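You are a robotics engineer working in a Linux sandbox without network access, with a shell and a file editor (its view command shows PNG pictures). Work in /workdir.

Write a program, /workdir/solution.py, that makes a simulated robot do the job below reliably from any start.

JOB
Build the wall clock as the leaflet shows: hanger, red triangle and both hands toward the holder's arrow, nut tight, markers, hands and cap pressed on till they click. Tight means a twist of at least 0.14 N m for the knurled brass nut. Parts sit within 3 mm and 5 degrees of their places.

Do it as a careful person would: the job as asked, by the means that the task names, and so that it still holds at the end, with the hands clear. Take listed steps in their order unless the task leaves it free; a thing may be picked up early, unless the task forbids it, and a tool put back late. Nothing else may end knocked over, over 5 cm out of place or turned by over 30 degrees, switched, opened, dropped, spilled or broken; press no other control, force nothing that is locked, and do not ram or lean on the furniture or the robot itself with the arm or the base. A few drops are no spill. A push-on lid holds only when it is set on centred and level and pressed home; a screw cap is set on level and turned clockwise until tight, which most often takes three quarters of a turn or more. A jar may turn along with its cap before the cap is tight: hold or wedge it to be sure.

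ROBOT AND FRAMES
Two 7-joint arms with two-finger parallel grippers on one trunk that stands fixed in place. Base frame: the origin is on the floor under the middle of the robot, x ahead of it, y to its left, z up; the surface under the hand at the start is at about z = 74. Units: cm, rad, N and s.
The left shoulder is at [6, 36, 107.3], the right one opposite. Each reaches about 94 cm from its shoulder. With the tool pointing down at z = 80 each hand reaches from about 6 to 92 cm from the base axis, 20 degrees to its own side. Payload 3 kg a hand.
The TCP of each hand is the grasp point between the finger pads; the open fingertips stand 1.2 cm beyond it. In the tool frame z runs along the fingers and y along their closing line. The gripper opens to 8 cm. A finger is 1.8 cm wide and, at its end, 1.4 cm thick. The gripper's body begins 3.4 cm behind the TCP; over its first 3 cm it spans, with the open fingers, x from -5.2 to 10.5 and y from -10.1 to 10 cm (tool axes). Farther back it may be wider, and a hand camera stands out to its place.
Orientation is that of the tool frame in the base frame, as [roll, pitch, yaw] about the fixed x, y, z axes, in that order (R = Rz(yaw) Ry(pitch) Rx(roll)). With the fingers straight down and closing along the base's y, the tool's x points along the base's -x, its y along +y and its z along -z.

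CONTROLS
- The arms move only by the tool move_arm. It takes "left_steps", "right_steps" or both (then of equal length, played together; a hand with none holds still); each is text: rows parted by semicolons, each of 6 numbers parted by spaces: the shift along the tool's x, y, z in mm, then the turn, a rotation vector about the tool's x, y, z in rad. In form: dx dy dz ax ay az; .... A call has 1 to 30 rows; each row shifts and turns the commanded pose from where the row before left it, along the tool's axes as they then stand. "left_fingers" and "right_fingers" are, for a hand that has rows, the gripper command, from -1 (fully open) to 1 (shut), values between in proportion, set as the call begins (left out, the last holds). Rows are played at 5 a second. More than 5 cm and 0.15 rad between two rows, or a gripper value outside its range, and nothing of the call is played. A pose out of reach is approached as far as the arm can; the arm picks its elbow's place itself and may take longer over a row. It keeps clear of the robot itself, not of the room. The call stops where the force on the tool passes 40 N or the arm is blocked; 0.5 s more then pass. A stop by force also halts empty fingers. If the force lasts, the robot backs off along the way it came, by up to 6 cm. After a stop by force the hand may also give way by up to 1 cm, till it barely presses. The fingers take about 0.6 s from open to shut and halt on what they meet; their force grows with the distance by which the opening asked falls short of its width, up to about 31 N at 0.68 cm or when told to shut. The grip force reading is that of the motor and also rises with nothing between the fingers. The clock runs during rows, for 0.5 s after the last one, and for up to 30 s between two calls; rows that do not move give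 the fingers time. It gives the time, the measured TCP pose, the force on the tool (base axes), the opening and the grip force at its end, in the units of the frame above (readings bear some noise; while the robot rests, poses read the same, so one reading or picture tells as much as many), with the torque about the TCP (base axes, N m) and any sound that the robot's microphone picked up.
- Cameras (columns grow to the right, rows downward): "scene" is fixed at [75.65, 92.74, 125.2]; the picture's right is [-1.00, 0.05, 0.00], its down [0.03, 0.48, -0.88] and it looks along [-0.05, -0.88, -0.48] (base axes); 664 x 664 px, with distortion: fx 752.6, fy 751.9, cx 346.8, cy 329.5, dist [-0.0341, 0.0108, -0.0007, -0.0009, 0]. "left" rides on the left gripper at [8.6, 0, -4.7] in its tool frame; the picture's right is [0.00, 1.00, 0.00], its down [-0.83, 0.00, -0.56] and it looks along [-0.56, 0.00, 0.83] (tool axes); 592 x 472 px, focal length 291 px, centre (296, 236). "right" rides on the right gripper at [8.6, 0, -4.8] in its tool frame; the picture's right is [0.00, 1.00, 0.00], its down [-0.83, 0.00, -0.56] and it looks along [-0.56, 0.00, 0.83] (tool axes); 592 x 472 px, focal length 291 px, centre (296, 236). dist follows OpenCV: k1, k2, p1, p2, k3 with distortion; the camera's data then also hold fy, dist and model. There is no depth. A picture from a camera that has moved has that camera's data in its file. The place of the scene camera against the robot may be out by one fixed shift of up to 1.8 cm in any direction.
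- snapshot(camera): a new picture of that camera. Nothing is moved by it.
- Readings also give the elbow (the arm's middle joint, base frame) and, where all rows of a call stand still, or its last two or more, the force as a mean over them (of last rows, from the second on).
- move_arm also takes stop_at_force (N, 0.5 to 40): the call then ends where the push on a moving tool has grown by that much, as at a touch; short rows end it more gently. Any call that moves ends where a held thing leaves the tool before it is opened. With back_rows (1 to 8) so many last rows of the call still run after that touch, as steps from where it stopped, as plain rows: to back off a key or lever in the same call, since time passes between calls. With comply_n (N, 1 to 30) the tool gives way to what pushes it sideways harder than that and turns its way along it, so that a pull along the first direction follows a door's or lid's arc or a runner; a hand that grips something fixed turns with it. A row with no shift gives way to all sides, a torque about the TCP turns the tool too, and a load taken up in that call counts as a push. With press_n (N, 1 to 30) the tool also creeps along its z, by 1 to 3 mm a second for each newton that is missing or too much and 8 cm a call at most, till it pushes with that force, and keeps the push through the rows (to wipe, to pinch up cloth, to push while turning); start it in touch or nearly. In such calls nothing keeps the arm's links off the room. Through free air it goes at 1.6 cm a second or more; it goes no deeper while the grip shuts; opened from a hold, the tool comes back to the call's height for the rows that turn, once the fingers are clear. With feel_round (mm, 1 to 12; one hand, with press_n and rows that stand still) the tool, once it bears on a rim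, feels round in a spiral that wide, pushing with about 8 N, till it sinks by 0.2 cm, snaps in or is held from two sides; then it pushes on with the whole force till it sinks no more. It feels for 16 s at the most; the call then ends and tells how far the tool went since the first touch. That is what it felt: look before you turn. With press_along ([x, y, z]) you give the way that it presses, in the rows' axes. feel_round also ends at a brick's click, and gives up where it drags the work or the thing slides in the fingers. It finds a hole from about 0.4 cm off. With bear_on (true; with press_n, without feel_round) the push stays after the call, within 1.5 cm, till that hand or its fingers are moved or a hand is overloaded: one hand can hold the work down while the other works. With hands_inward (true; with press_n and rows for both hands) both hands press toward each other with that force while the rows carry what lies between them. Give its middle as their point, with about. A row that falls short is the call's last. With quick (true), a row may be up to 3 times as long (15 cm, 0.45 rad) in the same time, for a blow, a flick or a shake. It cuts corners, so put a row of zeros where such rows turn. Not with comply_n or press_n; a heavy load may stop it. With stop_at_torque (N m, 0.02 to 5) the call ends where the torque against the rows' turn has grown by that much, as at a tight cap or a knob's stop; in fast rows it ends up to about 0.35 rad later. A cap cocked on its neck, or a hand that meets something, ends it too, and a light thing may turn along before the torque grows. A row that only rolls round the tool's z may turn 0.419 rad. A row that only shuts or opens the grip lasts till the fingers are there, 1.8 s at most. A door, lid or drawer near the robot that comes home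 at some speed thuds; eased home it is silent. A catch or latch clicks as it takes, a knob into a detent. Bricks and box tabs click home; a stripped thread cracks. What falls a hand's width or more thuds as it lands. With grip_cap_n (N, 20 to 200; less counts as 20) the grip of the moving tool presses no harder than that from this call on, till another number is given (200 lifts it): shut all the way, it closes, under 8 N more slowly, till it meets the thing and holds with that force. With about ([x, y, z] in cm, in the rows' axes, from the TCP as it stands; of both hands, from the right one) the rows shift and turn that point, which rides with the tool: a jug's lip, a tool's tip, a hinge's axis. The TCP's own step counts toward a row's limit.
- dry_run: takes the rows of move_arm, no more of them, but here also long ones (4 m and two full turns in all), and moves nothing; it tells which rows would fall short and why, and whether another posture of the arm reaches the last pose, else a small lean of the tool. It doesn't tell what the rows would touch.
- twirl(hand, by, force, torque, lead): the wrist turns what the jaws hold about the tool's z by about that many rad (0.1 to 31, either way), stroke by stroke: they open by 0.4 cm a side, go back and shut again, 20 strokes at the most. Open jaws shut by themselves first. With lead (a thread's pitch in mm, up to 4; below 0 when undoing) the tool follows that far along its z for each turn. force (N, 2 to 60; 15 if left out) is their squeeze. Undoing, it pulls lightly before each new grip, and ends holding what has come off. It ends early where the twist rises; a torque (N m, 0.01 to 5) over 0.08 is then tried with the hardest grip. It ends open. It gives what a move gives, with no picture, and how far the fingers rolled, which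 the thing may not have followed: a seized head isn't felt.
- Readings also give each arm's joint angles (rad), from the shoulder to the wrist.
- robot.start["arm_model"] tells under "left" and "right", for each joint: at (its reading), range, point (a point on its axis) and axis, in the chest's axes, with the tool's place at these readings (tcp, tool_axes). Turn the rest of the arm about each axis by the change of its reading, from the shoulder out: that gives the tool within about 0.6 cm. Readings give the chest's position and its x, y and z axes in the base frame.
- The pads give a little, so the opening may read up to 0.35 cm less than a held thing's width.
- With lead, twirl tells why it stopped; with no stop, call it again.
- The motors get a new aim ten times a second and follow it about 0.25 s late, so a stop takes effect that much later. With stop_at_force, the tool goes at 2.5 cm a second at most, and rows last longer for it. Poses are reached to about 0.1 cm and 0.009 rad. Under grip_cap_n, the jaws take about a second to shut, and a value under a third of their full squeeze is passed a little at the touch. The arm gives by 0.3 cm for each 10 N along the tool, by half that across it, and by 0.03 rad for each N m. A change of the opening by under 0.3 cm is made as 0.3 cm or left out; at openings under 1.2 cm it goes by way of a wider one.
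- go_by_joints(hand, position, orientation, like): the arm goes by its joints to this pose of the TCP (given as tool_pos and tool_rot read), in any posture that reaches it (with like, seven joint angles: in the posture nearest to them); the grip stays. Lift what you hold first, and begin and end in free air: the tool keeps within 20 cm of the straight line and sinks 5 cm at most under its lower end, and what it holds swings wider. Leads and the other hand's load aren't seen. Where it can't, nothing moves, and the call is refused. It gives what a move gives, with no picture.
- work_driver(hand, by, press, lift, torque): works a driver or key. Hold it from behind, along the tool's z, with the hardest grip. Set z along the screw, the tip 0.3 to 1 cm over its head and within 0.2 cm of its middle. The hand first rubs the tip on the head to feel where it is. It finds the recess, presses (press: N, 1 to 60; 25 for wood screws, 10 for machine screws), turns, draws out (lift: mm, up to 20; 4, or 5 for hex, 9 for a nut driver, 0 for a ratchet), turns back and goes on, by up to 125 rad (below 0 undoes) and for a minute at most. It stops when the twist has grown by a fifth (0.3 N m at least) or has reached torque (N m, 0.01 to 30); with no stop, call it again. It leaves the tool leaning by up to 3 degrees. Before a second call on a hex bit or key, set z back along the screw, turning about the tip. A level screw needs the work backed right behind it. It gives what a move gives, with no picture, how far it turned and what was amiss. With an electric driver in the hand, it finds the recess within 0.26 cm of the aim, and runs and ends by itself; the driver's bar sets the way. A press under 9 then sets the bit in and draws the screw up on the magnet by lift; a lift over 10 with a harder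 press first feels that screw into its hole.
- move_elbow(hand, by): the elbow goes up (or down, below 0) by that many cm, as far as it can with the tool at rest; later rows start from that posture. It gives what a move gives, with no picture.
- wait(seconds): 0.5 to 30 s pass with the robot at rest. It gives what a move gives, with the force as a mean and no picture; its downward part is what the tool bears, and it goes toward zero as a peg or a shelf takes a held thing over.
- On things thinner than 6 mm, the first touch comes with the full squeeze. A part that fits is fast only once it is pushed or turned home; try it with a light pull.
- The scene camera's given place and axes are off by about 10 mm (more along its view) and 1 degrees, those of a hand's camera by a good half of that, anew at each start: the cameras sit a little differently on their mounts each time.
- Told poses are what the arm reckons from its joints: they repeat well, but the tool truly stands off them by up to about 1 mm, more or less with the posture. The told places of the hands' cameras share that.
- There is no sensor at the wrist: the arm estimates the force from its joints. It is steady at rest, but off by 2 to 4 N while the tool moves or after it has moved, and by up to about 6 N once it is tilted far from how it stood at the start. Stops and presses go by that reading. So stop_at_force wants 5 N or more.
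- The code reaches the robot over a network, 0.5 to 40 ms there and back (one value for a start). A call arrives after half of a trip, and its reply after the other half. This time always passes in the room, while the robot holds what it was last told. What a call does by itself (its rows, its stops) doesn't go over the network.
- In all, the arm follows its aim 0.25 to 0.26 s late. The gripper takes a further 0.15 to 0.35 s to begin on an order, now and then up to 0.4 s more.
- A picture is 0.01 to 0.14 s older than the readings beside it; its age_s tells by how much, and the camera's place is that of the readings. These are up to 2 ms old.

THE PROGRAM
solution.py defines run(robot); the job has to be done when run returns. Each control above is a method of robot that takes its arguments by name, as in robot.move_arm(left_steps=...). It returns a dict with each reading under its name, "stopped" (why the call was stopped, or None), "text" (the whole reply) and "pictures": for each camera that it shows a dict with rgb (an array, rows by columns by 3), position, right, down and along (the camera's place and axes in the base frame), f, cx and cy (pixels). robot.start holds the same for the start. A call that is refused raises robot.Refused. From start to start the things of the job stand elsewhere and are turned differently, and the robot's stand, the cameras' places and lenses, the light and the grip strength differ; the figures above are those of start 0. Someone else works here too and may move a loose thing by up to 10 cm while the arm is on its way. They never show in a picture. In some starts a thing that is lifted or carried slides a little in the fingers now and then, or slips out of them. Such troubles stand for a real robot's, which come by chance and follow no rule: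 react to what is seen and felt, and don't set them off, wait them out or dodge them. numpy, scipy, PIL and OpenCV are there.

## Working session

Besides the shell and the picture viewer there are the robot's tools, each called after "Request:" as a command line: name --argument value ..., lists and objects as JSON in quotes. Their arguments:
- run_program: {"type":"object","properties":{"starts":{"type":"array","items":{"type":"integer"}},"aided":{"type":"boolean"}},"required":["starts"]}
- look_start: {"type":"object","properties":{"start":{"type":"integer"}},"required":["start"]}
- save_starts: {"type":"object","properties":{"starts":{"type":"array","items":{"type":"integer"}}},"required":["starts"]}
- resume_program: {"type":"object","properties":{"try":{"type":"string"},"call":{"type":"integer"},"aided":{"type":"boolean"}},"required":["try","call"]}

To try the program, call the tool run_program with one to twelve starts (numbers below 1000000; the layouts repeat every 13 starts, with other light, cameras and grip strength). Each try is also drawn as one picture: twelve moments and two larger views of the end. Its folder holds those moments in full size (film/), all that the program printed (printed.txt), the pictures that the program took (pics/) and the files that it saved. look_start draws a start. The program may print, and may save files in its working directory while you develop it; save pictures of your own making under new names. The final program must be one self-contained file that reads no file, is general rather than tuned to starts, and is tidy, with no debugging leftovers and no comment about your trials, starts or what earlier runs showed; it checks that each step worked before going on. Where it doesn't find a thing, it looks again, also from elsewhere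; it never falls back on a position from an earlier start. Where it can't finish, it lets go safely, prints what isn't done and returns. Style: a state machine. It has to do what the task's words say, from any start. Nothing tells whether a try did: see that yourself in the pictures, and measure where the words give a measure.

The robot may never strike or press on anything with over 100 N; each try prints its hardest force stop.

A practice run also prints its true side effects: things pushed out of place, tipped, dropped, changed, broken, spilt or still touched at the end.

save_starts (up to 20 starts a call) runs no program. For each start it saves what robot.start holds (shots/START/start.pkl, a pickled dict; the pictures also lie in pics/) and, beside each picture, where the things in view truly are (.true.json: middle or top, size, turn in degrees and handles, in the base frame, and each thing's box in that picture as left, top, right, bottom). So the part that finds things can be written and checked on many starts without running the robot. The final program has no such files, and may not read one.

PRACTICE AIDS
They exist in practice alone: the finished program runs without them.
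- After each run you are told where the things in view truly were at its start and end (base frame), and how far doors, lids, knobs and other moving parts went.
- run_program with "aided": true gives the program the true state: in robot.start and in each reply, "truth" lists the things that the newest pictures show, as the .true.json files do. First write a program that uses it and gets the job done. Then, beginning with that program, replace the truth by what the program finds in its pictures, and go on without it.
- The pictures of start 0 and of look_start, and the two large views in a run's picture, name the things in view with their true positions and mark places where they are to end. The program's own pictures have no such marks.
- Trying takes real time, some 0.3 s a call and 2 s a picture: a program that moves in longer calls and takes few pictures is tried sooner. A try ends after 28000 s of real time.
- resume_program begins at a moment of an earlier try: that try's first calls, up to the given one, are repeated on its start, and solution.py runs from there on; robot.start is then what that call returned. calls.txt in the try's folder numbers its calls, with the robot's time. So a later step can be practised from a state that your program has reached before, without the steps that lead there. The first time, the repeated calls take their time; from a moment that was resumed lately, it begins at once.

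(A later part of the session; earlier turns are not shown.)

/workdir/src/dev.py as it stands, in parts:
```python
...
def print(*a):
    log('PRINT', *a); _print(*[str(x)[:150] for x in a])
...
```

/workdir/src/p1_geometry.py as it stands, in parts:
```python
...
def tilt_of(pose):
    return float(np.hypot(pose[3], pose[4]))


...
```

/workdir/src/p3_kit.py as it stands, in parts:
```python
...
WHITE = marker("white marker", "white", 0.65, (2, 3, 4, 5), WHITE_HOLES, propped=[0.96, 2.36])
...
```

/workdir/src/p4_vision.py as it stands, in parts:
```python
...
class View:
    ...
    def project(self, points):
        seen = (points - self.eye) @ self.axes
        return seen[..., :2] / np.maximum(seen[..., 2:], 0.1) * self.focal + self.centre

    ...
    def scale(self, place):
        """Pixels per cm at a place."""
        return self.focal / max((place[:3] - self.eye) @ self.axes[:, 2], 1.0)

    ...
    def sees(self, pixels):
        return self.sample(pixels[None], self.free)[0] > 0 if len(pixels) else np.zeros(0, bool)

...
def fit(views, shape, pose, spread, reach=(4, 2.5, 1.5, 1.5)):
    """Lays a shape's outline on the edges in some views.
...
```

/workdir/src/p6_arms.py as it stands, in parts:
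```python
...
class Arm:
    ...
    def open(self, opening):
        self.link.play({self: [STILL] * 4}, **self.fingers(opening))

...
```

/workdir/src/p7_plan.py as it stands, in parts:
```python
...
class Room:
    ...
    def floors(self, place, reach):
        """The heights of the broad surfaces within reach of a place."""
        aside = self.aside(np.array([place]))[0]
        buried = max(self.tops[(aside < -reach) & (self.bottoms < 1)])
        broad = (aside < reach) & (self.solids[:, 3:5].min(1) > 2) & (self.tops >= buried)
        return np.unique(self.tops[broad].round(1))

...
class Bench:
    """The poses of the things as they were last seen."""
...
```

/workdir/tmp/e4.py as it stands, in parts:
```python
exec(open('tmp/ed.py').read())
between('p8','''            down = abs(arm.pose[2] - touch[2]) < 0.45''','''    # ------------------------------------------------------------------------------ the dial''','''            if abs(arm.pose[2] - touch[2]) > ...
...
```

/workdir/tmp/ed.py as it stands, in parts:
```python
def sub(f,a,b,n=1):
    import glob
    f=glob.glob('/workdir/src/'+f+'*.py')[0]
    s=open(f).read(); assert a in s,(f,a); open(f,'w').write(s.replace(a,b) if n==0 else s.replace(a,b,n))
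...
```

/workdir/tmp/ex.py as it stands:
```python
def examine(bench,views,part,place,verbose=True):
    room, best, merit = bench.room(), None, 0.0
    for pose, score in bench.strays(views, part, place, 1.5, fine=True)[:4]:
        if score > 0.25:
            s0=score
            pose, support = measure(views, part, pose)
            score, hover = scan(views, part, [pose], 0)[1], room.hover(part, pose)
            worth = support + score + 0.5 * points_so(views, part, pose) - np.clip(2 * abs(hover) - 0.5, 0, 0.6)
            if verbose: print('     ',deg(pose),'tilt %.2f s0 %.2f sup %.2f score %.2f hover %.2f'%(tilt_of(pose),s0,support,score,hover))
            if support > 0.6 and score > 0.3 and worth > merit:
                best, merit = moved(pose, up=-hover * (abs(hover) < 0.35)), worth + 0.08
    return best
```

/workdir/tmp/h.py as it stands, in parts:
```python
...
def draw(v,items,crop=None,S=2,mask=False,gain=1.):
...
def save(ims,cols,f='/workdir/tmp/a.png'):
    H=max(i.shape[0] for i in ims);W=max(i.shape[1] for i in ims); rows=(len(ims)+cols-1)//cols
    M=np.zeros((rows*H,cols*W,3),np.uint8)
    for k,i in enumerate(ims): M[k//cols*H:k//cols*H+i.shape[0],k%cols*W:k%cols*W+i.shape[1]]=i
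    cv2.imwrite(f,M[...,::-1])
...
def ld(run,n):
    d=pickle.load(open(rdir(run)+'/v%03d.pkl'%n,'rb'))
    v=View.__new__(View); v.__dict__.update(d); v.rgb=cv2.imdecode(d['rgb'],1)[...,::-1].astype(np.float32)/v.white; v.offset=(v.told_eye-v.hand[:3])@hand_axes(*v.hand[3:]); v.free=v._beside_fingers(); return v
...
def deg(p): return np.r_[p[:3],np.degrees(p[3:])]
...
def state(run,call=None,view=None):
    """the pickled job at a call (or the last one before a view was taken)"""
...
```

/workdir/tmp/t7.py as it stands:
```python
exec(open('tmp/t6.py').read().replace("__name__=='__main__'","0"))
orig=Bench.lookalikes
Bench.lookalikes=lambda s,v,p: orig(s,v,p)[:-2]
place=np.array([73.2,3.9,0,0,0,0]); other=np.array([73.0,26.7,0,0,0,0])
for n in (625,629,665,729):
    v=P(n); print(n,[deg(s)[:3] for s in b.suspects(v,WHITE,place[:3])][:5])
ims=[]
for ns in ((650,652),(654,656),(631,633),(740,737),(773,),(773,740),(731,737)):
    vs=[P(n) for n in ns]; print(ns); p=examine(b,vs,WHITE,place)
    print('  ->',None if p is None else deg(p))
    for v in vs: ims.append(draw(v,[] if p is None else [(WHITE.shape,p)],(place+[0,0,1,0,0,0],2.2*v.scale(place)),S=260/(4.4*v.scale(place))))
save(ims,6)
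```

```bash
cd /workdir && sed -n 1,169p src/p8*; sed -n 72,152p src/p3*
```

```text
# -------------------------------------------------------------------------- the state machine

# Views of the holder for calibration: azimuth from the arm's own, distance, lean, roll, aside.
CALIBRATION_VIEWS = {
    "left": [(-0.3, 22, 0.35, 0.3, 0), (0, 24, 0.8, 0, -0.2), (0, 20, 0.4, 0, 0), (0, 28, 0.1, 0, 0),
             (0.8, 22, 0.3, 0, 0), (1.6, 22, 0.5, 0, 0), (1.6, 25, 0.1, -0.2, 0), (2.4, 24, 0, 0.2, 0),
             (3.14, 22, -0.2, 0, 0), (3.14, 28, 0, 0, 0)],
    "right": [(0.3, 22, 0.45, -0.3, 0), (0, 24, 0.8, 0, -0.2), (0, 20, 0.4, 0, 0), (0, 28, 0.4, 0, 0),
              (-0.8, 22, 0.4, 0.2, 0), (-1.6, 25, 0.1, 0.3, 0), (-2.4, 26, -0.2, 0.2, 0),
              (-3.14, 25, -0.35, 0, 0), (-3.14, 28, -0.2, 0, 0)]}
OVERVIEWS = {"left": [(64, 34), (70, 46), (70, 22)], "right": [(66, -10), (68, -24), (62, 2)]}
RASTER = [np.array([x, y, 0.0]) for y in (4, -18, 26, -40, 48) for x in (62, 82)]
# Offsets toward the hand's camera and across; a slide along its line of sight is hard to see.
PECKS = [(0, 0), (0, 0), (0.13, 0), (-0.13, 0), (0.26, 0), (-0.26, 0), (0, 0.1), (0, -0.1), (0.39, 0), (-0.39, 0)]
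POCKET_PECKS = [(0, 0), (0, 0), *circle(0.09, count=4)[:, :2], *circle(0.17, count=6)[:, :2]]
NUT_STROKE, FREE_THREAD = 4.3, 28.0
NUT_FLATS = 1.99                          # the opening reads less where the pads lie flat on the nut
PATIENCE, ROUND = 24, 6                   # troubles that one step may have, and that a vain search counts for


class State(Enum):
    """Each state is the method of Job with that name; it returns the state that follows."""
    CALIBRATE = "calibrate"
    SURVEY = "survey"
    FIND_PART = "find_part"
    PICK_PART = "pick_part"
    CARRY_PART = "carry_part"
    FIT_PART = "fit_part"
    CHECK_PART = "check_part"
    CHECK_MOVEMENT = "check_movement"
    LAY_DOWN = "lay_down"
    DRAG_PART = "drag_part"
    TIP_PART = "tip_part"
    PRESS_MARKERS = "press_markers"
    CHECK_MARKER = "check_marker"
    REFIT_MARKER = "refit_marker"
    LIFT_DIAL = "lift_dial"
    SEAT_DIAL = "seat_dial"
    PUT_BACK_DIAL = "put_back_dial"
    CHECK_DIAL = "check_dial"
    TURN_DIAL = "turn_dial"
    RUN_DOWN_NUT = "run_down_nut"
    TIGHTEN_NUT = "tighten_nut"
    INSPECT = "inspect"
    RECOVER = "recover"
    NEXT_STEP = "next_step"
    DONE = "done"


@dataclass
class Step:
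    """A step of the leaflet, the state that takes it up, and what is known while it lasts."""
    name: str
    state: State
    part: Part = None
    troubles: int = 0
    hints: tuple = ()                     # where its part was last seen, the latest first
    spots: tuple = ()                     # where its part was gone for in vain
    tried: tuple = ()                     # the hand's poses so far, in grasping and in setting on
    askew: np.ndarray = None              # the part's pose where it sits badly on its seat
    misfits: int = 0                      # how often it did so since it last lay on the table
    shoves: int = 0                       # how often it was tipped over
    holes: list = None                    # that the part may go to
    hole: int = None                      # that it is going to
    azimuth: float = 0.0                  # of the hand that sets it on
    clicked: bool = False

    @property
    def rounds(self):
        return self.troubles // ROUND

    def attempts(self, pose):
        return sum(gap(spot, pose) < 1.2 for spot in self.spots)


def put(part, **known):
    return [Step(part.name, State.FIND_PART, part, **known) for _ in part.holes]


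def put_nut(**known):
    return [*put(NUT, **known), Step("running the nut down", State.RUN_DOWN_NUT),
            Step("aligning the dial", State.CHECK_DIAL)]


def leaflet():
    return [Step("finding the holder", State.CALIBRATE), Step("finding the parts", State.SURVEY),
            *put(MOVEMENT), *put(SPACER), Step("dial", State.LIFT_DIAL),
            *put(WASHER), *put_nut(), Step("tightening the nut", State.TIGHTEN_NUT),
            *put(GOLD), Step("pressing the gold markers", State.PRESS_MARKERS),
            *put(WHITE), Step("pressing the white markers", State.PRESS_MARKERS),
            *put(HOUR), *put(MINUTE), *put(CAP), Step("last inspection", State.INSPECT)]


class Job:
    def __init__(self, robot):
        self.link = Link(robot)
        self.arms = self.left, self.right = Arm(self.link, "left"), Arm(self.link, "right")
        self.left.other, self.right.other = self.right, self.left
        self.bench = Bench()
        self.steps = leaflet()
        self.stale = True                 # the stock has to be looked at anew
        self.grasp = self.shove = None    # the latest that were planned
        self.hold = None                  # of the part in a hand
        self.cradle = self.first_cradle = None        # while the dial is carried, and as it was lifted
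        self.unpressed = []               # (marker, hole) of those that have not clicked yet
        self.nut_turned = 0.0
        self.faults = []                  # what can't be mended

    @property
    def step(self):
        return self.steps[0]

    def run(self, state=State.CALIBRATE):
        troubles = (Trouble, self.link.robot.Refused, ValueError, cv2.error)      # the last two from a useless picture
        while state is not State.DONE:
            try:
                state = getattr(self, state.value)()
            except troubles as trouble:
                print(f"{self.step.name}: {trouble}")
                self.step.troubles += 1
                state = State.RECOVER if self.step.troubles <= PATIENCE + 3 else State.DONE
        for arm in self.arms:
            with suppress(*troubles):
                arm.withdraw()
                arm.park()
        undone = self.faults + [step.name for step in self.steps]
        print("not done: " + ", ".join(undone) if undone else "the clock is built")

    def next_step(self):
        self.steps.pop(0)
        return self.step.state if self.steps else State.DONE

    def again(self):
        return self.step.state if self.step.troubles <= PATIENCE else State.DONE

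    def recover(self):
        """Gets the hands safe after trouble, and decides where to go on."""
        step, hold = self.step, self.hold
        self.stale = True
        if self.cradle is not None:
            return State.SEAT_DIAL if step.troubles % 3 and step.troubles <= PATIENCE else State.PUT_BACK_DIAL
        if hold is not None and hold.firm:
            if self.holds_fast():
                return self.let_go(True)
            hold.arm.rise(1.5)
            return State.CARRY_PART if step.troubles % 3 and step.troubles <= PATIENCE else State.LAY_DOWN
        if hold is not None:
            step.hints, self.hold = (hold.pose, *step.hints[:1]), None
            if step.holes and step.troubles <= PATIENCE and gap(hold.pose, self.bench.seat(step.part, step.hole)) < 1.5:
                hold.arm.rise(4)
                return State.CHECK_MOVEMENT if step.part is MOVEMENT else State.CHECK_PART
        for arm in self.arms:
            with suppress(Trouble):
                arm.withdraw()
        return self.again()

    # ------------------------------------------------------------------------------- looking

    def overviews(self, arm):
        """Views from high above the table, each from another place."""
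        for x, y in OVERVIEWS[arm.side]:
            arm.alone().travel(arm.viewpoint((x, y, 0), 44, 0), opening=8)
            yield arm.look()

    def search(self, arm, finder, top):
        """Looks for a thing with a top of that height till finder(view, near, radius) sees it."""
        sightings = (finder(view, view.middle(top), 30) for view in self.overviews(arm))
        return next((pose for pose in sightings if pose is not None), None)


@dataclass(eq=False)
class Part:
    """A part that is pinched, with the middle of its underside as origin."""
    name: str
    colour: str
    radius: float                  # where it is pinched
    height: float
    shape: Shape
    seat: float                    # where it ends
    bite: float                    # how far below its top the fingertips reach
    sink: tuple                    # heights over its seat: to which it is lowered, and at which it is on
    tray: Tray = None
    slots: list = ()               # where it waits, in the tray's frame
    rests: tuple = (0.0,)          # the tilts at which it may lie after a fall
    holes: tuple = (None,)         # of the dial, which take it; None is the middle
    pin: float = 0.0
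    body: float = 0.0              # half the width of a case under the pinched part
    blade: float = 0.0             # how far a blade or hanger stands out along its x
    pointer: Shape = None          # a clock hand without its hub
    clicks: bool = False
    resting: float = 0.0           # how high over its seat it stays when it is only set on

    @property
    def entry(self):
        """The height over its seat at which it meets what takes it."""
        if self.body:
            return POCKET_WALL - POCKET_FLOOR
        return self.pin or POCKET_FLOOR + SHAFT_TIP - self.seat

    @property
    def flat(self):
        return self.height < 0.5

    @property
    def extent(self):
        return max(self.radius, self.blade)

    @property
    def hull(self):
        """Points on it, of which one is the lowest however it lies."""
        return np.vstack([self.shape.points, circle(self.radius), -self.pin * UP])

    @property
    def skin(self):
        """Points that show its colour from all sides."""
        if self.body:
            return circle(0.75 * self.body, MOVEMENT_TOP, 8)
        spine = [(share * self.blade, 0, 0.12) for share in (0.35, 0.5, 0.65, 0.8) if self.blade]
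        return np.vstack([circle(0.68 * self.radius, 0.6 * self.height, 8), *spine])


def marker(name, colour, radius, columns, holes, propped):
    shape = Shape(lid=radius).stud([(radius, 0), (radius, 0.8), (radius - 0.2, 1.0)], creases=True) \
        .wall(PIN_RADIUS, -0.55, -0.05, 4).ring(0.12, -0.72, (-90, -30), count=8)
    return Part(name, colour, radius, 1.0, shape, seat=4.36, bite=0.68, sink=(0.1, 0.4), tray=BLOCK,
                slots=[(-10.5 + 4.2 * k, y, 0) for k in columns for y in (-2.2, 2.2)],
                rests=(0.0, *propped, ON_SIDE, FLIPPED), holes=holes, pin=PIN)


def clock_hand(name, colour, bore, widths, length, slot, seat, on_at):
    flank = list(zip((1.0, length - 0.78), widths))
    corners = [(x, -y) for x, y in flank] + [(length, 0)] + flank[::-1]
    shape, pointer = Shape().tube(0.7, 0.8, bore), Shape()
    for edges, (start, end, count) in product((shape, pointer), zip(corners, corners[1:], (14, 4, 4, 14))):
        edges.line(start, end, 0.15, BRIM, count).line(start, end, 0.08, FOOT, count)
    return Part(name, colour, 0.7, 0.8, shape, seat, bite=0.6, sink=(0.0, on_at), tray=BOARD, slots=[slot],
                rests=(0.0, ON_SIDE, FLIPPED), blade=length, pointer=pointer, clicks=True)


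MOVEMENT = Part("movement", "dark", 0.395, SHAFT_BRASS, with_shaft(with_hanger(with_case(Shape()))),
                seat=POCKET_FLOOR, bite=1.4, sink=(-0.15, 0.35), rests=(0.0, 0.2, 0.45), body=2.8, blade=5.3)
SPACER = Part("red spacer", "red", 1.4, 0.4, Shape().tube(1.4, 0.4, 0.45),
              seat=2.9, bite=0.9, sink=(0.6, 1.25), tray=BOARD, slots=BOARD.bars[:1],
              rests=(0.0, 0.35, 0.7, 1.1, ON_SIDE))
WASHER = Part("washer", "steel", 1.05, 0.16, Shape().disc(1.05, 0.16).disc(0.455, 0.16),
              seat=4.3, bite=0.5, sink=(0.42, 0.55), tray=BOARD, slots=BOARD.bars[1:],
              rests=(0.0, 0.3, 0.6))
NUT = Part("nut", "brass", 1.1, 0.8, Shape().tube(1.11, 0.8, 0.435),
           seat=4.46, bite=0.6, sink=(0.3, 0.56), tray=BOARD, slots=[(3, 2.75, 0)], rests=(0.0, ON_SIDE), resting=0.4)
GOLD = marker("gold marker", "brass", 0.95, (0, 1), GOLD_HOLES, propped=[0.72])
```

```bash
cd /workdir && sed -n 329,520p src/p8*; grep -n "floors(" src/p*
```

```text
    def pick_part(self):
        step, part, grasp, arm = self.step, self.step.part, self.grasp, self.grasp.hold.arm
        arm.alone().travel(moved(grasp.hand, grasp.way, up=3), opening=grasp.opening)
        views, spread = [arm.look()], (0.2, 0.2, 0.03, 0, 0, 0.1 * bool(part.blade))
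        pose, support = fit(views, part.shape, grasp.pose, spread)
        if support < 0.7:
            pose, score = scan(views, part, [grasp.pose], 1.0)
            if score < 0.2 or gap(pose, grasp.pose) > 0.7:
                raise Trouble(f"the {part.name} is no longer where it was")
        arm.go(moved(grasp.hand, grasp.way + (pose - grasp.pose)[:3]), step=1.5, rest=2)
        views.append(arm.look())
        pose, support = fit(views, part.shape, pose, spread)
        if support < 0.5:
            raise Trouble(f"the {part.name} is no longer where it was")
        if toppled(views, part, pose, support):
            raise Trouble(f"the {part.name} does not stand upright")
        hand = moved(grasp.hand, (pose - grasp.pose)[:3])
        arm.approach(moved(hand, up=0.4 * grasp.grazing))
        if grasp.grazing and arm.graze(hand[2], 0.4 * part.flat) and not part.flat:
            arm.nudge(-0.1)
        self.hold = Hold(arm, part, grasp.hold.width, arm.pose, pose)
        self.hold.shut()
        self.bench.stock[part] = [other for other in self.bench.stock[part] if other is not grasp.pose]
        self.hold.check()
        if self.holds_fast():
            return self.let_go(True)
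        arm.go(moved(arm.pose, grasp.way), step=1)
        self.hold.check()
        step.spots = tuple(spot for spot in step.spots if gap(spot, pose) > 1.2)
        return State.CARRY_PART if step.misfits < 2 else State.LAY_DOWN

    def aim(self, height, aside=(0, 0)):
        """The hand's pose that holds the part at a height above its seat."""
        seat = self.bench.seat(self.step.part, self.step.hole)
        if self.step.part.body:                   # it may have caught by its corners
            seat[5] += (0, -0.015, 0.015)[self.step.troubles % 3]
        hand = self.hold.hand_for(moved(seat, up=height), self.step.azimuth)
        return moved(hand, rotation(0, 0, hand[3]) @ (*aside, 0))

    def take_aim(self, height, aside=(0, 0)):
        """Measures the held part and its seat in one picture, and lines them up."""
        hold, lean = self.hold, self.hold.lean
        view = hold.arm.look()
        hold.look(view)
        self.bench.sight(view)
        if abs(hold.lean - lean) > 0.2:
            raise Trouble(f"the {hold.part.name} has turned in the fingers")
        hold.arm.go(self.aim(height, aside), step=0.8, rest=2)

    def above_seat(self):
        self.hold.check()
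        return self.hold.pose[2] - self.bench.seat(self.step.part, self.step.hole)[2]

    def carry_part(self):
        step, hold, room = self.step, self.hold, self.bench.room()
        ways = sorted(islice(placements(room, hold, self.seats()), 24), key=lambda way: repeats(way[1], step.tried))
        for hole, hand in ways[:6]:
            if hold.arm.could_go(moved(hand, up=4), hand):
                step.hole, step.azimuth, step.tried = hole, hand[3], (*step.tried, hand)
                hold.arm.go(*low_route(room, hold, self.aim(step.part.entry + 2)), step=2.5, rest=2)
                for height in (0.5, 0.25):
                    self.take_aim(step.part.entry + height)
                return State.FIT_PART
        return State.LAY_DOWN

    def fit_part(self):
        """Lowers the part.  Where it catches, one with a bore feels round; another is tried beside the spot."""
        step, part, hold, arm = self.step, self.step.part, self.hold, self.hold.arm
        idle, self.link.sounds = arm.load, ""
        goal, enough = part.sink
        bored = not (part.pin or part.body)
        for k, aside in enumerate(PECKS[:4] if bored else POCKET_PECKS if part.body else PECKS):
            if k and bored:
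                arm.feel(0.25, 8)
            elif k:
                hold.sag(np.clip(self.above_seat() - part.entry, 0, 0.5))
                arm.rise(0.4)
                self.take_aim(self.above_seat() - 0.1, aside)
            if self.above_seat() >= enough:
                arm.sink(self.above_seat() - goal)
            if self.above_seat() < max(enough, goal + 0.2):
                break
        else:
            raise Trouble(f"the {part.name} does not go on")
        if part.clicks and not arm.press(idle, 26, self.steer) and not self.steer():
            arm.ease(idle)
            raise Trouble(f"the {part.name} has turned in the fingers")
        arm.ease(idle)
        return self.let_go(self.link.clicked() or self.holds_fast())

    def holds_fast(self):
        """Tries a part on its seat with a light pull, as a click may go unheard.  Home, it takes the dial along."""
        hold, arm, bench = self.hold, self.hold.arm, self.bench
        if not hold.part.clicks or np.linalg.norm((hold.pose - bench.seat(hold.part))[:3]) > 0.6:
            return False
        hand, dial = arm.pose[2], bench.dial_height(arm.look())
        arm.tug(0.3)
        hand, dial = arm.pose[2] - hand, bench.dial_height(arm.look()) - dial
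        arm.sink(hand + 0.1)
        return dial > hand / 2

    def let_go(self, fast):
        hold = self.hold
        hold.release()
        self.hold, self.step.clicked = None, fast or self.link.clicked()
        hold.arm.rise(hold.part.entry + 2.5)
        return State.CHECK_MOVEMENT if hold.part is MOVEMENT else State.CHECK_PART

    def steer(self):
        """Keeps a held clock hand on the arrow, and returns whether it is.  Once it has clicked, it is too late."""
        hold, astray = self.hold, 0.0
        for tries_left in (2, 1, 0) if hold.part.pointer else ():
            hold.look(hold.arm.look())
            astray = wrap(hold.pose[5] - self.bench.seat(hold.part)[5])
            if not (tries_left and 0.015 < abs(astray) < 0.1):
                break
            hold.arm.nudge(0, -astray)
        return abs(astray) < 0.035

    def check_part(self):
        step, part, bench, arm = self.step, self.step.part, self.bench, self.grasp.hold.arm
        view, least = arm.look(), 0.55 if part.pin else 0.45      # a printed ring looks much like a marker
        bench.sight(view)
        pose = find_on_seat([view], part, bench.seat(part, step.hole), least)
        if pose is None:
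            views = list(self.views_of(arm, bench.seat(part, step.hole), 17))
            bench.sight(views[0])
            pose = find_on_seat(views, part, bench.seat(part, step.hole), least, anyhow=True)
        seat = bench.seat(part, step.hole)
        if pose is None:
            step.hints = (seat, *step.hints[:1])
            raise Trouble(f"the {part.name} is not on its seat")
        if not step.clicked and (part.clicks or pose[2] - seat[2] > part.resting + 0.45 or tilt_of(pose) > 0.2):
            step.askew, step.misfits = pose, step.misfits + 1
            raise Trouble(f"the {part.name} is not down on its seat")
        if part.blade and abs(wrap(pose[5] - bench.holder[5])) > np.radians(5):
            self.faults.append(f"the {part.name} toward the arrow: it has clicked on askew")
        if bench.dial_on:
            bench.fitted.append((part, step.hole))
        if part.pin and not step.clicked:
            self.unpressed.append((part, step.hole))
        return State.NEXT_STEP

    def check_movement(self):
        seat = self.bench.seat(MOVEMENT)
        views = list(self.views_of(self.grasp.hold.arm, seat, 21))
        pose, support = fit(views, IN_POCKET, seat, (0.3, 0.3, 0.3, 0.05, 0.05, 0.1), ROUGH)
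        if support < 0.5 or gap(pose, seat) > 0.3 or pose[2] > seat[2] + 0.3 or tilt_of(pose) > 0.06:
            self.step.hints = (seat, *self.step.hints[:1])
            raise Trouble("the movement is not down in its pocket")
        self.bench.movement = level((*pose[:2], POCKET_FLOOR), pose[5])
        return State.NEXT_STEP

    def lay_down(self):
        """Lays the held part on the table, to take it anew."""
        hold, room = self.hold, self.bench.room()
        hand = resting_place(room, hold, self.step.troubles)
        hold.arm.go(*low_route(room, hold, moved(hand, up=1.5)), step=2.5, rest=2)
        hold.arm.sink(1.55)
        self.step.hints = (hold.pose, *self.step.hints[:1])
        hold.release()
        self.hold = None
        hold.arm.rise(4)
        self.step.troubles, self.step.misfits = self.step.troubles + 1, 0
        return self.again()

    def press_markers(self):
        """Presses the markers home with a fingertip, each till it clicks."""
        arm, bench = self.left.alone(), self.bench
        arm.travel(arm.viewpoint(bench.dial, 20, arm.outward(bench.dial), 0.35), opening=0, grip_cap_n=FULL_GRIP)
        if not bench.sight(arm.look()):
            raise Trouble("the dial is not on its seat")
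        while self.unpressed:
            part, hole = self.unpressed[0]
            seat = bench.seat(part, hole)
            touch = hand_pose(seat[:3] + (part.height + tip_depth(0)) * UP, arm.outward(seat))
            arm.travel(moved(touch, up=1.2), above=9.3)
            idle, self.link.sounds = arm.load, ""
            arm.sink(1.9, 8)
            if abs(arm.pose[2] - touch[2]) > 0.45:
                return State.REFIT_MARKER
            clicked = arm.press(idle, 28)
            arm.rise(1.5)
            if not clicked:
                return State.CHECK_MARKER
            self.unpressed.pop(0)
        return State.NEXT_STEP

    def check_marker(self):
        """Looks at a marker that did not click.  One that stands in its hole through three pushes was home before."""
        part, hole = self.unpressed[0]
        seat = self.bench.seat(part, hole)
src/p7_plan.py:58:    def floors(self, place, reach):
src/p7_plan.py:68:        return min((low - floor for low in lows for floor in self.floors(pose, part.extent)), key=abs)
src/p7_plan.py:168:        for floor in room.floors(place, radius):
src/p7_plan.py:170:            ledge = part.flat and any(floor + 0.3 < top < floor + 1.6 for top in room.floors(place, radius))
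src/p7_plan.py:174:                          if score > 0.1 and floor in room.floors(pose, part.extent)]
```

```bash
cd /workdir && cat tmp/ed.py; grep -n "^BAR\|^CLAMPS\|^SCREWS\|CLAMPS\|^POCKET_WIDTH\|^HOLDER" src/p3*; python - <<'E'
exec(open('tmp/ed.py').read())
sub('p7',"(self.solids[:, 3:5].min(1) > 2)","(self.solids[:, 3:5].prod(1) > 4)")
E
python tmp/t7.py
```

```text
def sub(f,a,b,n=1):
    import glob
    f=glob.glob('/workdir/src/'+f+'*.py')[0]
    s=open(f).read(); assert a in s,(f,a); open(f,'w').write(s.replace(a,b) if n==0 else s.replace(a,b,n))
def between(f,a,b,new):
    import glob
    f=glob.glob('/workdir/src/'+f+'*.py')[0]
    s=open(f).read(); i=s.index(a); j=s.index(b,i+1) if b else len(s); open(f,'w').write(s[:i]+new+s[j:])
5:HOLDER_SIZE, HOLDER_TOP = (23.54, 21.05), 0.87
6:HOLDER_FACE = rectangle(*HOLDER_SIZE)
7:HOLDER = Shape(WARM).polygon(HOLDER_FACE, 0, BRIM, count=25)
9:POCKET_WIDTH, POCKET_FLOOR, POCKET_WALL = 7.8, HOLDER_TOP + POCKET[2], 1.7
12:CLAMPS, SCREWS = (2.35, 25.4), [POCKET + (0, y, 0) for y in (-11.7, 11.7)]
67:BAR = (0.8, 3.9)
left [  0.     0.   -74.04] [67.66  17.5   19.33   2.846  0.002  0.001]
right [  0.06    0.109 -73.939] [61.48  -9.971 35.351  0.004  0.604 -0.006]
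[74.298 15.034  0.87   0.     0.     0.001] [[73.064  3.332  0.9  ]
 [73.032 26.732  0.9  ]] (23.54, 21.05) (2.35, 25.4)
625 [array([68.731,  8.076,  5.327]), array([65.885, 11.642,  4.832]), array([72.756,  4.086,  1.927]), array([80.755, 10.616,  4.832]), array([74.892, 14.562,  4.95 ])]
629 [array([68.867,  8.514,  4.3  ]), array([65.94 , 11.72 ,  4.832]), array([73.6  ,  3.144,  0.732]), array([80.282, 10.396,  4.95 ]), array([76.48 , 13.75 ,  4.832])]
665 [array([72.717,  4.174,  1.927]), array([66.032, 11.777,  4.832]), array([79.554,  9.141,  4.832]), array([74.65 , 13.949,  4.832]), array([71.972, 13.77 ,  4.95 ])]
729 [array([68.7  ,  8.427,  4.832]), array([65.671, 11.466,  4.95 ]), array([73.671,  3.455,  1.027]), array([73.44 , 15.245,  5.327]), array([80.5  , 10.376,  4.95 ])]
(650, 652)
      [  72.933    3.926    1.23    82.316 -107.276 -142.5  ] tilt 2.36 s0 0.31 sup 0.55 score 0.29 hover 0.00
      [  73.428    4.324    1.935   82.316 -107.276 -142.5  ] tilt 2.36 s0 0.30 sup 0.50 score 0.24 hover 0.01
      [ 73.346   3.314   0.717 110.628  89.895 -52.5  ] tilt 2.49 s0 0.30 sup 0.47 score 0.25 hover -0.55
      [ 73.459   3.912   1.246 -27.502 -47.635 150.   ] tilt 0.96 s0 0.29 sup 0.69 score 0.32 hover -0.19
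  -> [ 73.459   3.912   1.432 -27.502 -47.635 150.   ]
(654, 656)
      [ 72.867   4.227   1.759  82.316 107.276 -37.5  ] tilt 2.36 s0 0.33 sup 0.63 score 0.35 hover -0.17
      [  73.219    3.387    0.884   34.442  -83.149 -157.5  ] tilt 1.57 s0 0.33 sup 0.42 score 0.29 hover 0.03
      [ 73.406   3.889   1.173 -27.502 -47.635 150.   ] tilt 0.96 s0 0.33 sup 0.80 score 0.37 hover -0.26
      [ 73.356   3.812   1.051 -33.484 -43.638 142.5  ] tilt 0.96 s0 0.32 sup 0.80 score 0.38 hover 0.32
  -> [ 73.406   3.889   1.432 -27.502 -47.635 150.   ]
(631, 633)
      [ 73.91    4.188   1.489  45.     77.942 -30.   ] tilt 1.57 s0 0.31 sup 0.35 score 0.28 hover -0.06
      [  74.717    4.264    1.95    82.316 -107.276 -142.5  ] tilt 2.36 s0 0.30 sup 0.38 score 0.27 hover 0.02
      [ 73.798   3.379   1.198  17.649 134.061  -7.5  ] tilt 2.36 s0 0.30 sup 0.41 score 0.25 hover -0.03
      [  73.372    3.941    0.832   71.402  -54.789 -127.5  ] tilt 1.57 s0 0.28 sup 0.44 score 0.21 hover -0.02
  -> None
(740, 737)
      [  74.014    3.723    0.75    83.149  -34.442 -112.5  ] tilt 1.57 s0 0.33 sup 0.38 score 0.33 hover 0.10
      [ 73.586   3.076   0.849  -0.    135.218   0.   ] tilt 2.36 s0 0.33 sup 0.34 score 0.37 hover -0.38
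      [ 73.783   3.371   1.239  17.649 134.061  -7.5  ] tilt 2.36 s0 0.32 sup 0.44 score 0.26 hover 0.01
      [ 74.114   3.728   0.751  55.004  -0.    -90.   ] tilt 0.96 s0 0.32 sup 0.41 score 0.31 hover 0.02
  -> None
(773,)
      [ 73.473   3.81    0.732 -33.484 -43.638 142.5  ] tilt 0.96 s0 0.58 sup 0.90 score 0.60 hover -0.00
      [ 72.718   4.09    1.927  51.746 124.925 -22.5  ] tilt 2.36 s0 0.58 sup 0.71 score 0.58 hover 0.00
      [ 73.032   4.205   0.85   63.64   63.64  -45.   ] tilt 1.57 s0 0.54 sup 0.60 score 0.44 hover 0.00
      [ 73.244   3.837   1.432 -31.689 -44.3   165.   ] tilt 0.95 s0 0.54 sup 0.88 score 0.60 hover 0.70
  -> [ 73.473   3.81    0.732 -33.484 -43.638 142.5  ]
(773, 740)
      [ 72.739   4.096   1.866  51.746 124.925 -22.5  ] tilt 2.36 s0 0.32 sup 0.59 score 0.34 hover -0.06
      [ 73.351   3.841   1.017 -30.369 -42.083 150.   ] tilt 0.91 s0 0.32 sup 0.82 score 0.29 hover 0.28
      [ 73.269   3.89    1.222 117.102  67.609 -60.   ] tilt 2.36 s0 0.31 sup 0.46 score 0.33 hover -0.00
      [ 73.025   4.187   0.868  63.64   63.64  -45.   ] tilt 1.57 s0 0.29 sup 0.55 score 0.26 hover 0.02
  -> None
(731, 737)
      [  74.041    3.366    0.962   95.614  -95.614 -135.   ] tilt 2.36 s0 0.36 sup 0.44 score 0.31 hover -0.06
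      [ 73.276   4.411   1.374  54.533  -7.179 -97.5  ] tilt 0.96 s0 0.34 sup 0.44 score 0.31 hover -0.06
      [ 74.066   3.652   0.622  89.23  -11.747 -97.5  ] tilt 1.57 s0 0.33 sup 0.43 score 0.28 hover -0.03
      [ 73.77    3.71    0.774  90.     -0.    -90.   ] tilt 1.57 s0 0.33 sup 0.53 score 0.34 hover -0.08
  -> None
```

View /workdir/tmp/a.png

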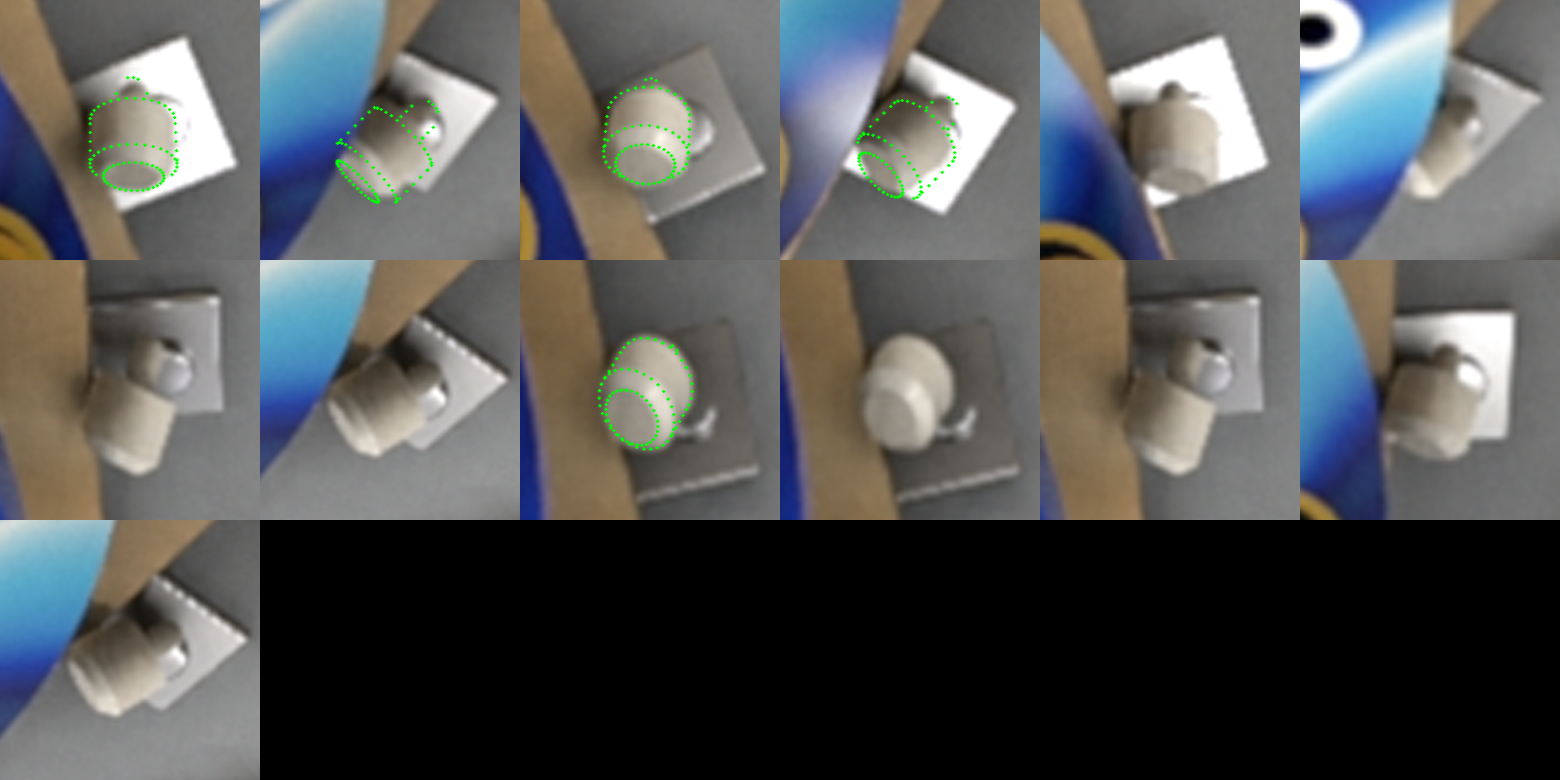

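```bash
cd /workdir && nproc && cat > tmp/t8.py <<'E'
exec(open('tmp/h.py').read()); exec(open('tmp/ex.py').read())
from multiprocessing import Pool
orig=Bench.lookalikes
Bench.lookalikes=lambda s,v,p: orig(s,v,p)[:-2]
def work(d):
    run='97.'+d.split('start')[1]; out=[]
    fs=sorted(glob.glob(d+'/v*.pkl')); ns=sorted(int(f.split('/v')[-1][:-4]) for f in fs)
    prev=None; c=0
    for n in ns:
        if n<60 or c>=14: continue
        v=ld(run,n)
        if prev is not None and v.opening>7 and prev.opening>7:
            for place in (np.array([73.05,3.3,0,0,0,0]),np.array([73.05,26.7,0,0,0,0])):
                if all(w.sees(w.project(place[:3])[None])[0] and w.scale(place)>13 for w in (prev,v)):
                    b=state(run,view=n).bench
                    if b.dial is None: continue
                    try: p=examine(b,[prev,v],WHITE,place,False)
                    except Exception as e: print(e); continue
                    c+=1
                    if p is not None and p[2]<3:
                        sup=fit([prev,v],WHITE.shape,p,(0.05,.05,.3,0.02,.02,0))[1]
                        out.append((run,n,deg(p),tilt_of(p),sup,[draw(w,[(WHITE.shape,p)],(place+[0,0,1,0,0,0],2.2*w.scale(place)),S=200/(4.4*w.scale(place))) for w in (prev,v)]))
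                    else: out.append(None)
        prev=v
    return out
with Pool(6) as P: R=sum(P.map(work,sorted(glob.glob('/workdir/runs/097_*'))),[])
print(len(R)); R=[r for r in R if r]
for r in R: print(r[:5])
if R: save(sum((r[5] for r in R),[]),8)
E
time python tmp/t8.py
```

```text
2
56
real	0m46.690s
user	1m26.458s
sys	0m1.400s
```

```bash
cd /workdir && sed -i 's/WHITE/PART/g; s/^from multiprocessing import Pool/from multiprocessing import Pool\nPART=globals()[sys.argv[1]]/; s/Pool(6)/Pool(2)/; s/c>=14/c>=10/' tmp/t8.py && time python tmp/t8.py MINUTE; time python tmp/t8.py WASHER
```

```text
48
48
('97.200', 170, array([  73.008,    3.375,    0.31 ,    6.578,  -15.88 , -157.5  ]), 0.3, np.float64(0.6015625))
('97.200', 173, array([73.013,  3.42 ,  0.3  ,  0.   ,  0.   ,  0.   ]), 0.0, np.float64(0.6171875))
('97.201', 132, array([ 73.097,   3.305,   0.31 ,  -2.244, -17.042, 172.5  ]), 0.3000000000000001, np.float64(0.6132075471698113))
('97.201', 165, array([72.979,  3.31 ,  0.3  ,  0.   ,  0.   ,  0.   ]), 0.0, np.float64(0.625))
('97.201', 184, array([73.002, 26.699,  0.3  ,  0.   ,  0.   ,  0.   ]), 0.0, np.float64(0.625))
('97.201', 235, array([ 73.01 ,   1.829,   0.593, -34.377,   0.   ,  90.   ]), 0.6, np.float64(0.46875))
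('97.201', 282, array([72.846,  3.387,  0.3  ,  0.   ,  0.   ,  0.   ]), 0.0, np.float64(0.59375))
('97.202', 123, array([72.835,  3.302,  0.3  ,  0.   ,  0.   ,  0.   ]), 0.0, np.float64(0.6328125))
('97.202', 168, array([ 72.534,   1.441,   1.088, -48.602,   1.012,  90.   ]), 0.8484403203535363, np.float64(0.703125))
('97.202', 192, array([ 72.765,   1.704,   0.817, -51.057,   0.796,  90.   ]), 0.8912199586901168, np.float64(0.6953125))
('97.202', 211, array([ 72.876,   1.608,   0.71 , -42.565,   0.464,  75.   ]), 0.7429478568549521, np.float64(0.7109375))
('97.202', 233, array([72.84 ,  3.267,  0.3  ,  0.   ,  0.   ,  0.   ]), 0.0, np.float64(0.6328125))
('97.203', 182, array([ 72.968,   1.929,   0.593, -34.377,   0.   ,  90.   ]), 0.6, np.float64(0.703125))
('97.203', 188, array([ 72.987,   1.773,   0.825, -51.745,   0.54 ,  90.   ]), 0.9031777735124497, np.float64(0.7265625))
('97.203', 200, array([ 73.001,  26.788,   0.404, -56.231,  -0.736,  82.5  ]), 0.9814964698320049, np.float64(0.7265625))
('97.204', 117, array([ 73.078,   3.291,   0.31 ,  17.042,   2.244, -82.5  ]), 0.3, np.float64(0.6171875))
('97.204', 129, array([ 73.184,  26.334,   1.152, -54.3  ,   2.353,  90.   ]), 0.9485954672718844, np.float64(0.640625))
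('97.205', 129, array([ 72.912,   3.307,   0.61 ,  14.886,   8.594, -60.   ]), 0.30000000000000004, np.float64(0.6752136752136753))
('97.205', 157, array([  72.978,    3.249,    0.365,    3.387,    0.993, -120.   ]), 0.061607004519910406, np.float64(0.648936170212766))
('97.205', 187, array([72.985,  3.322,  0.3  ,  0.   ,  0.   ,  0.   ]), 0.0, np.float64(0.6015625))
('97.205', 191, array([ 72.996,   3.335,   0.31 ,   8.594,  14.886, -30.   ]), 0.29999999999999993, np.float64(0.6171875))
('97.205', 197, array([ 72.982,   3.277,   0.61 ,   8.594,  14.886, -30.   ]), 0.29999999999999993, np.float64(0.65625))
('97.205', 204, array([ 72.92 ,   3.152,   0.61 ,  -8.594, -14.886, 150.   ]), 0.30000000000000016, np.float64(0.59375))
('97.205', 206, array([ 72.911,   3.279,   0.61 , -15.88 ,   6.578,  67.5  ]), 0.3, np.float64(0.671875))
('97.205', 211, array([ 72.979,   3.269,   0.31 ,   4.449,  16.603, -15.   ]), 0.3, np.float64(0.5859375))
real	5m35.338s
user	9m59.286s
sys	0m9.448s

real	0m45.996s
user	1m13.946s
sys	0m4.134s
```

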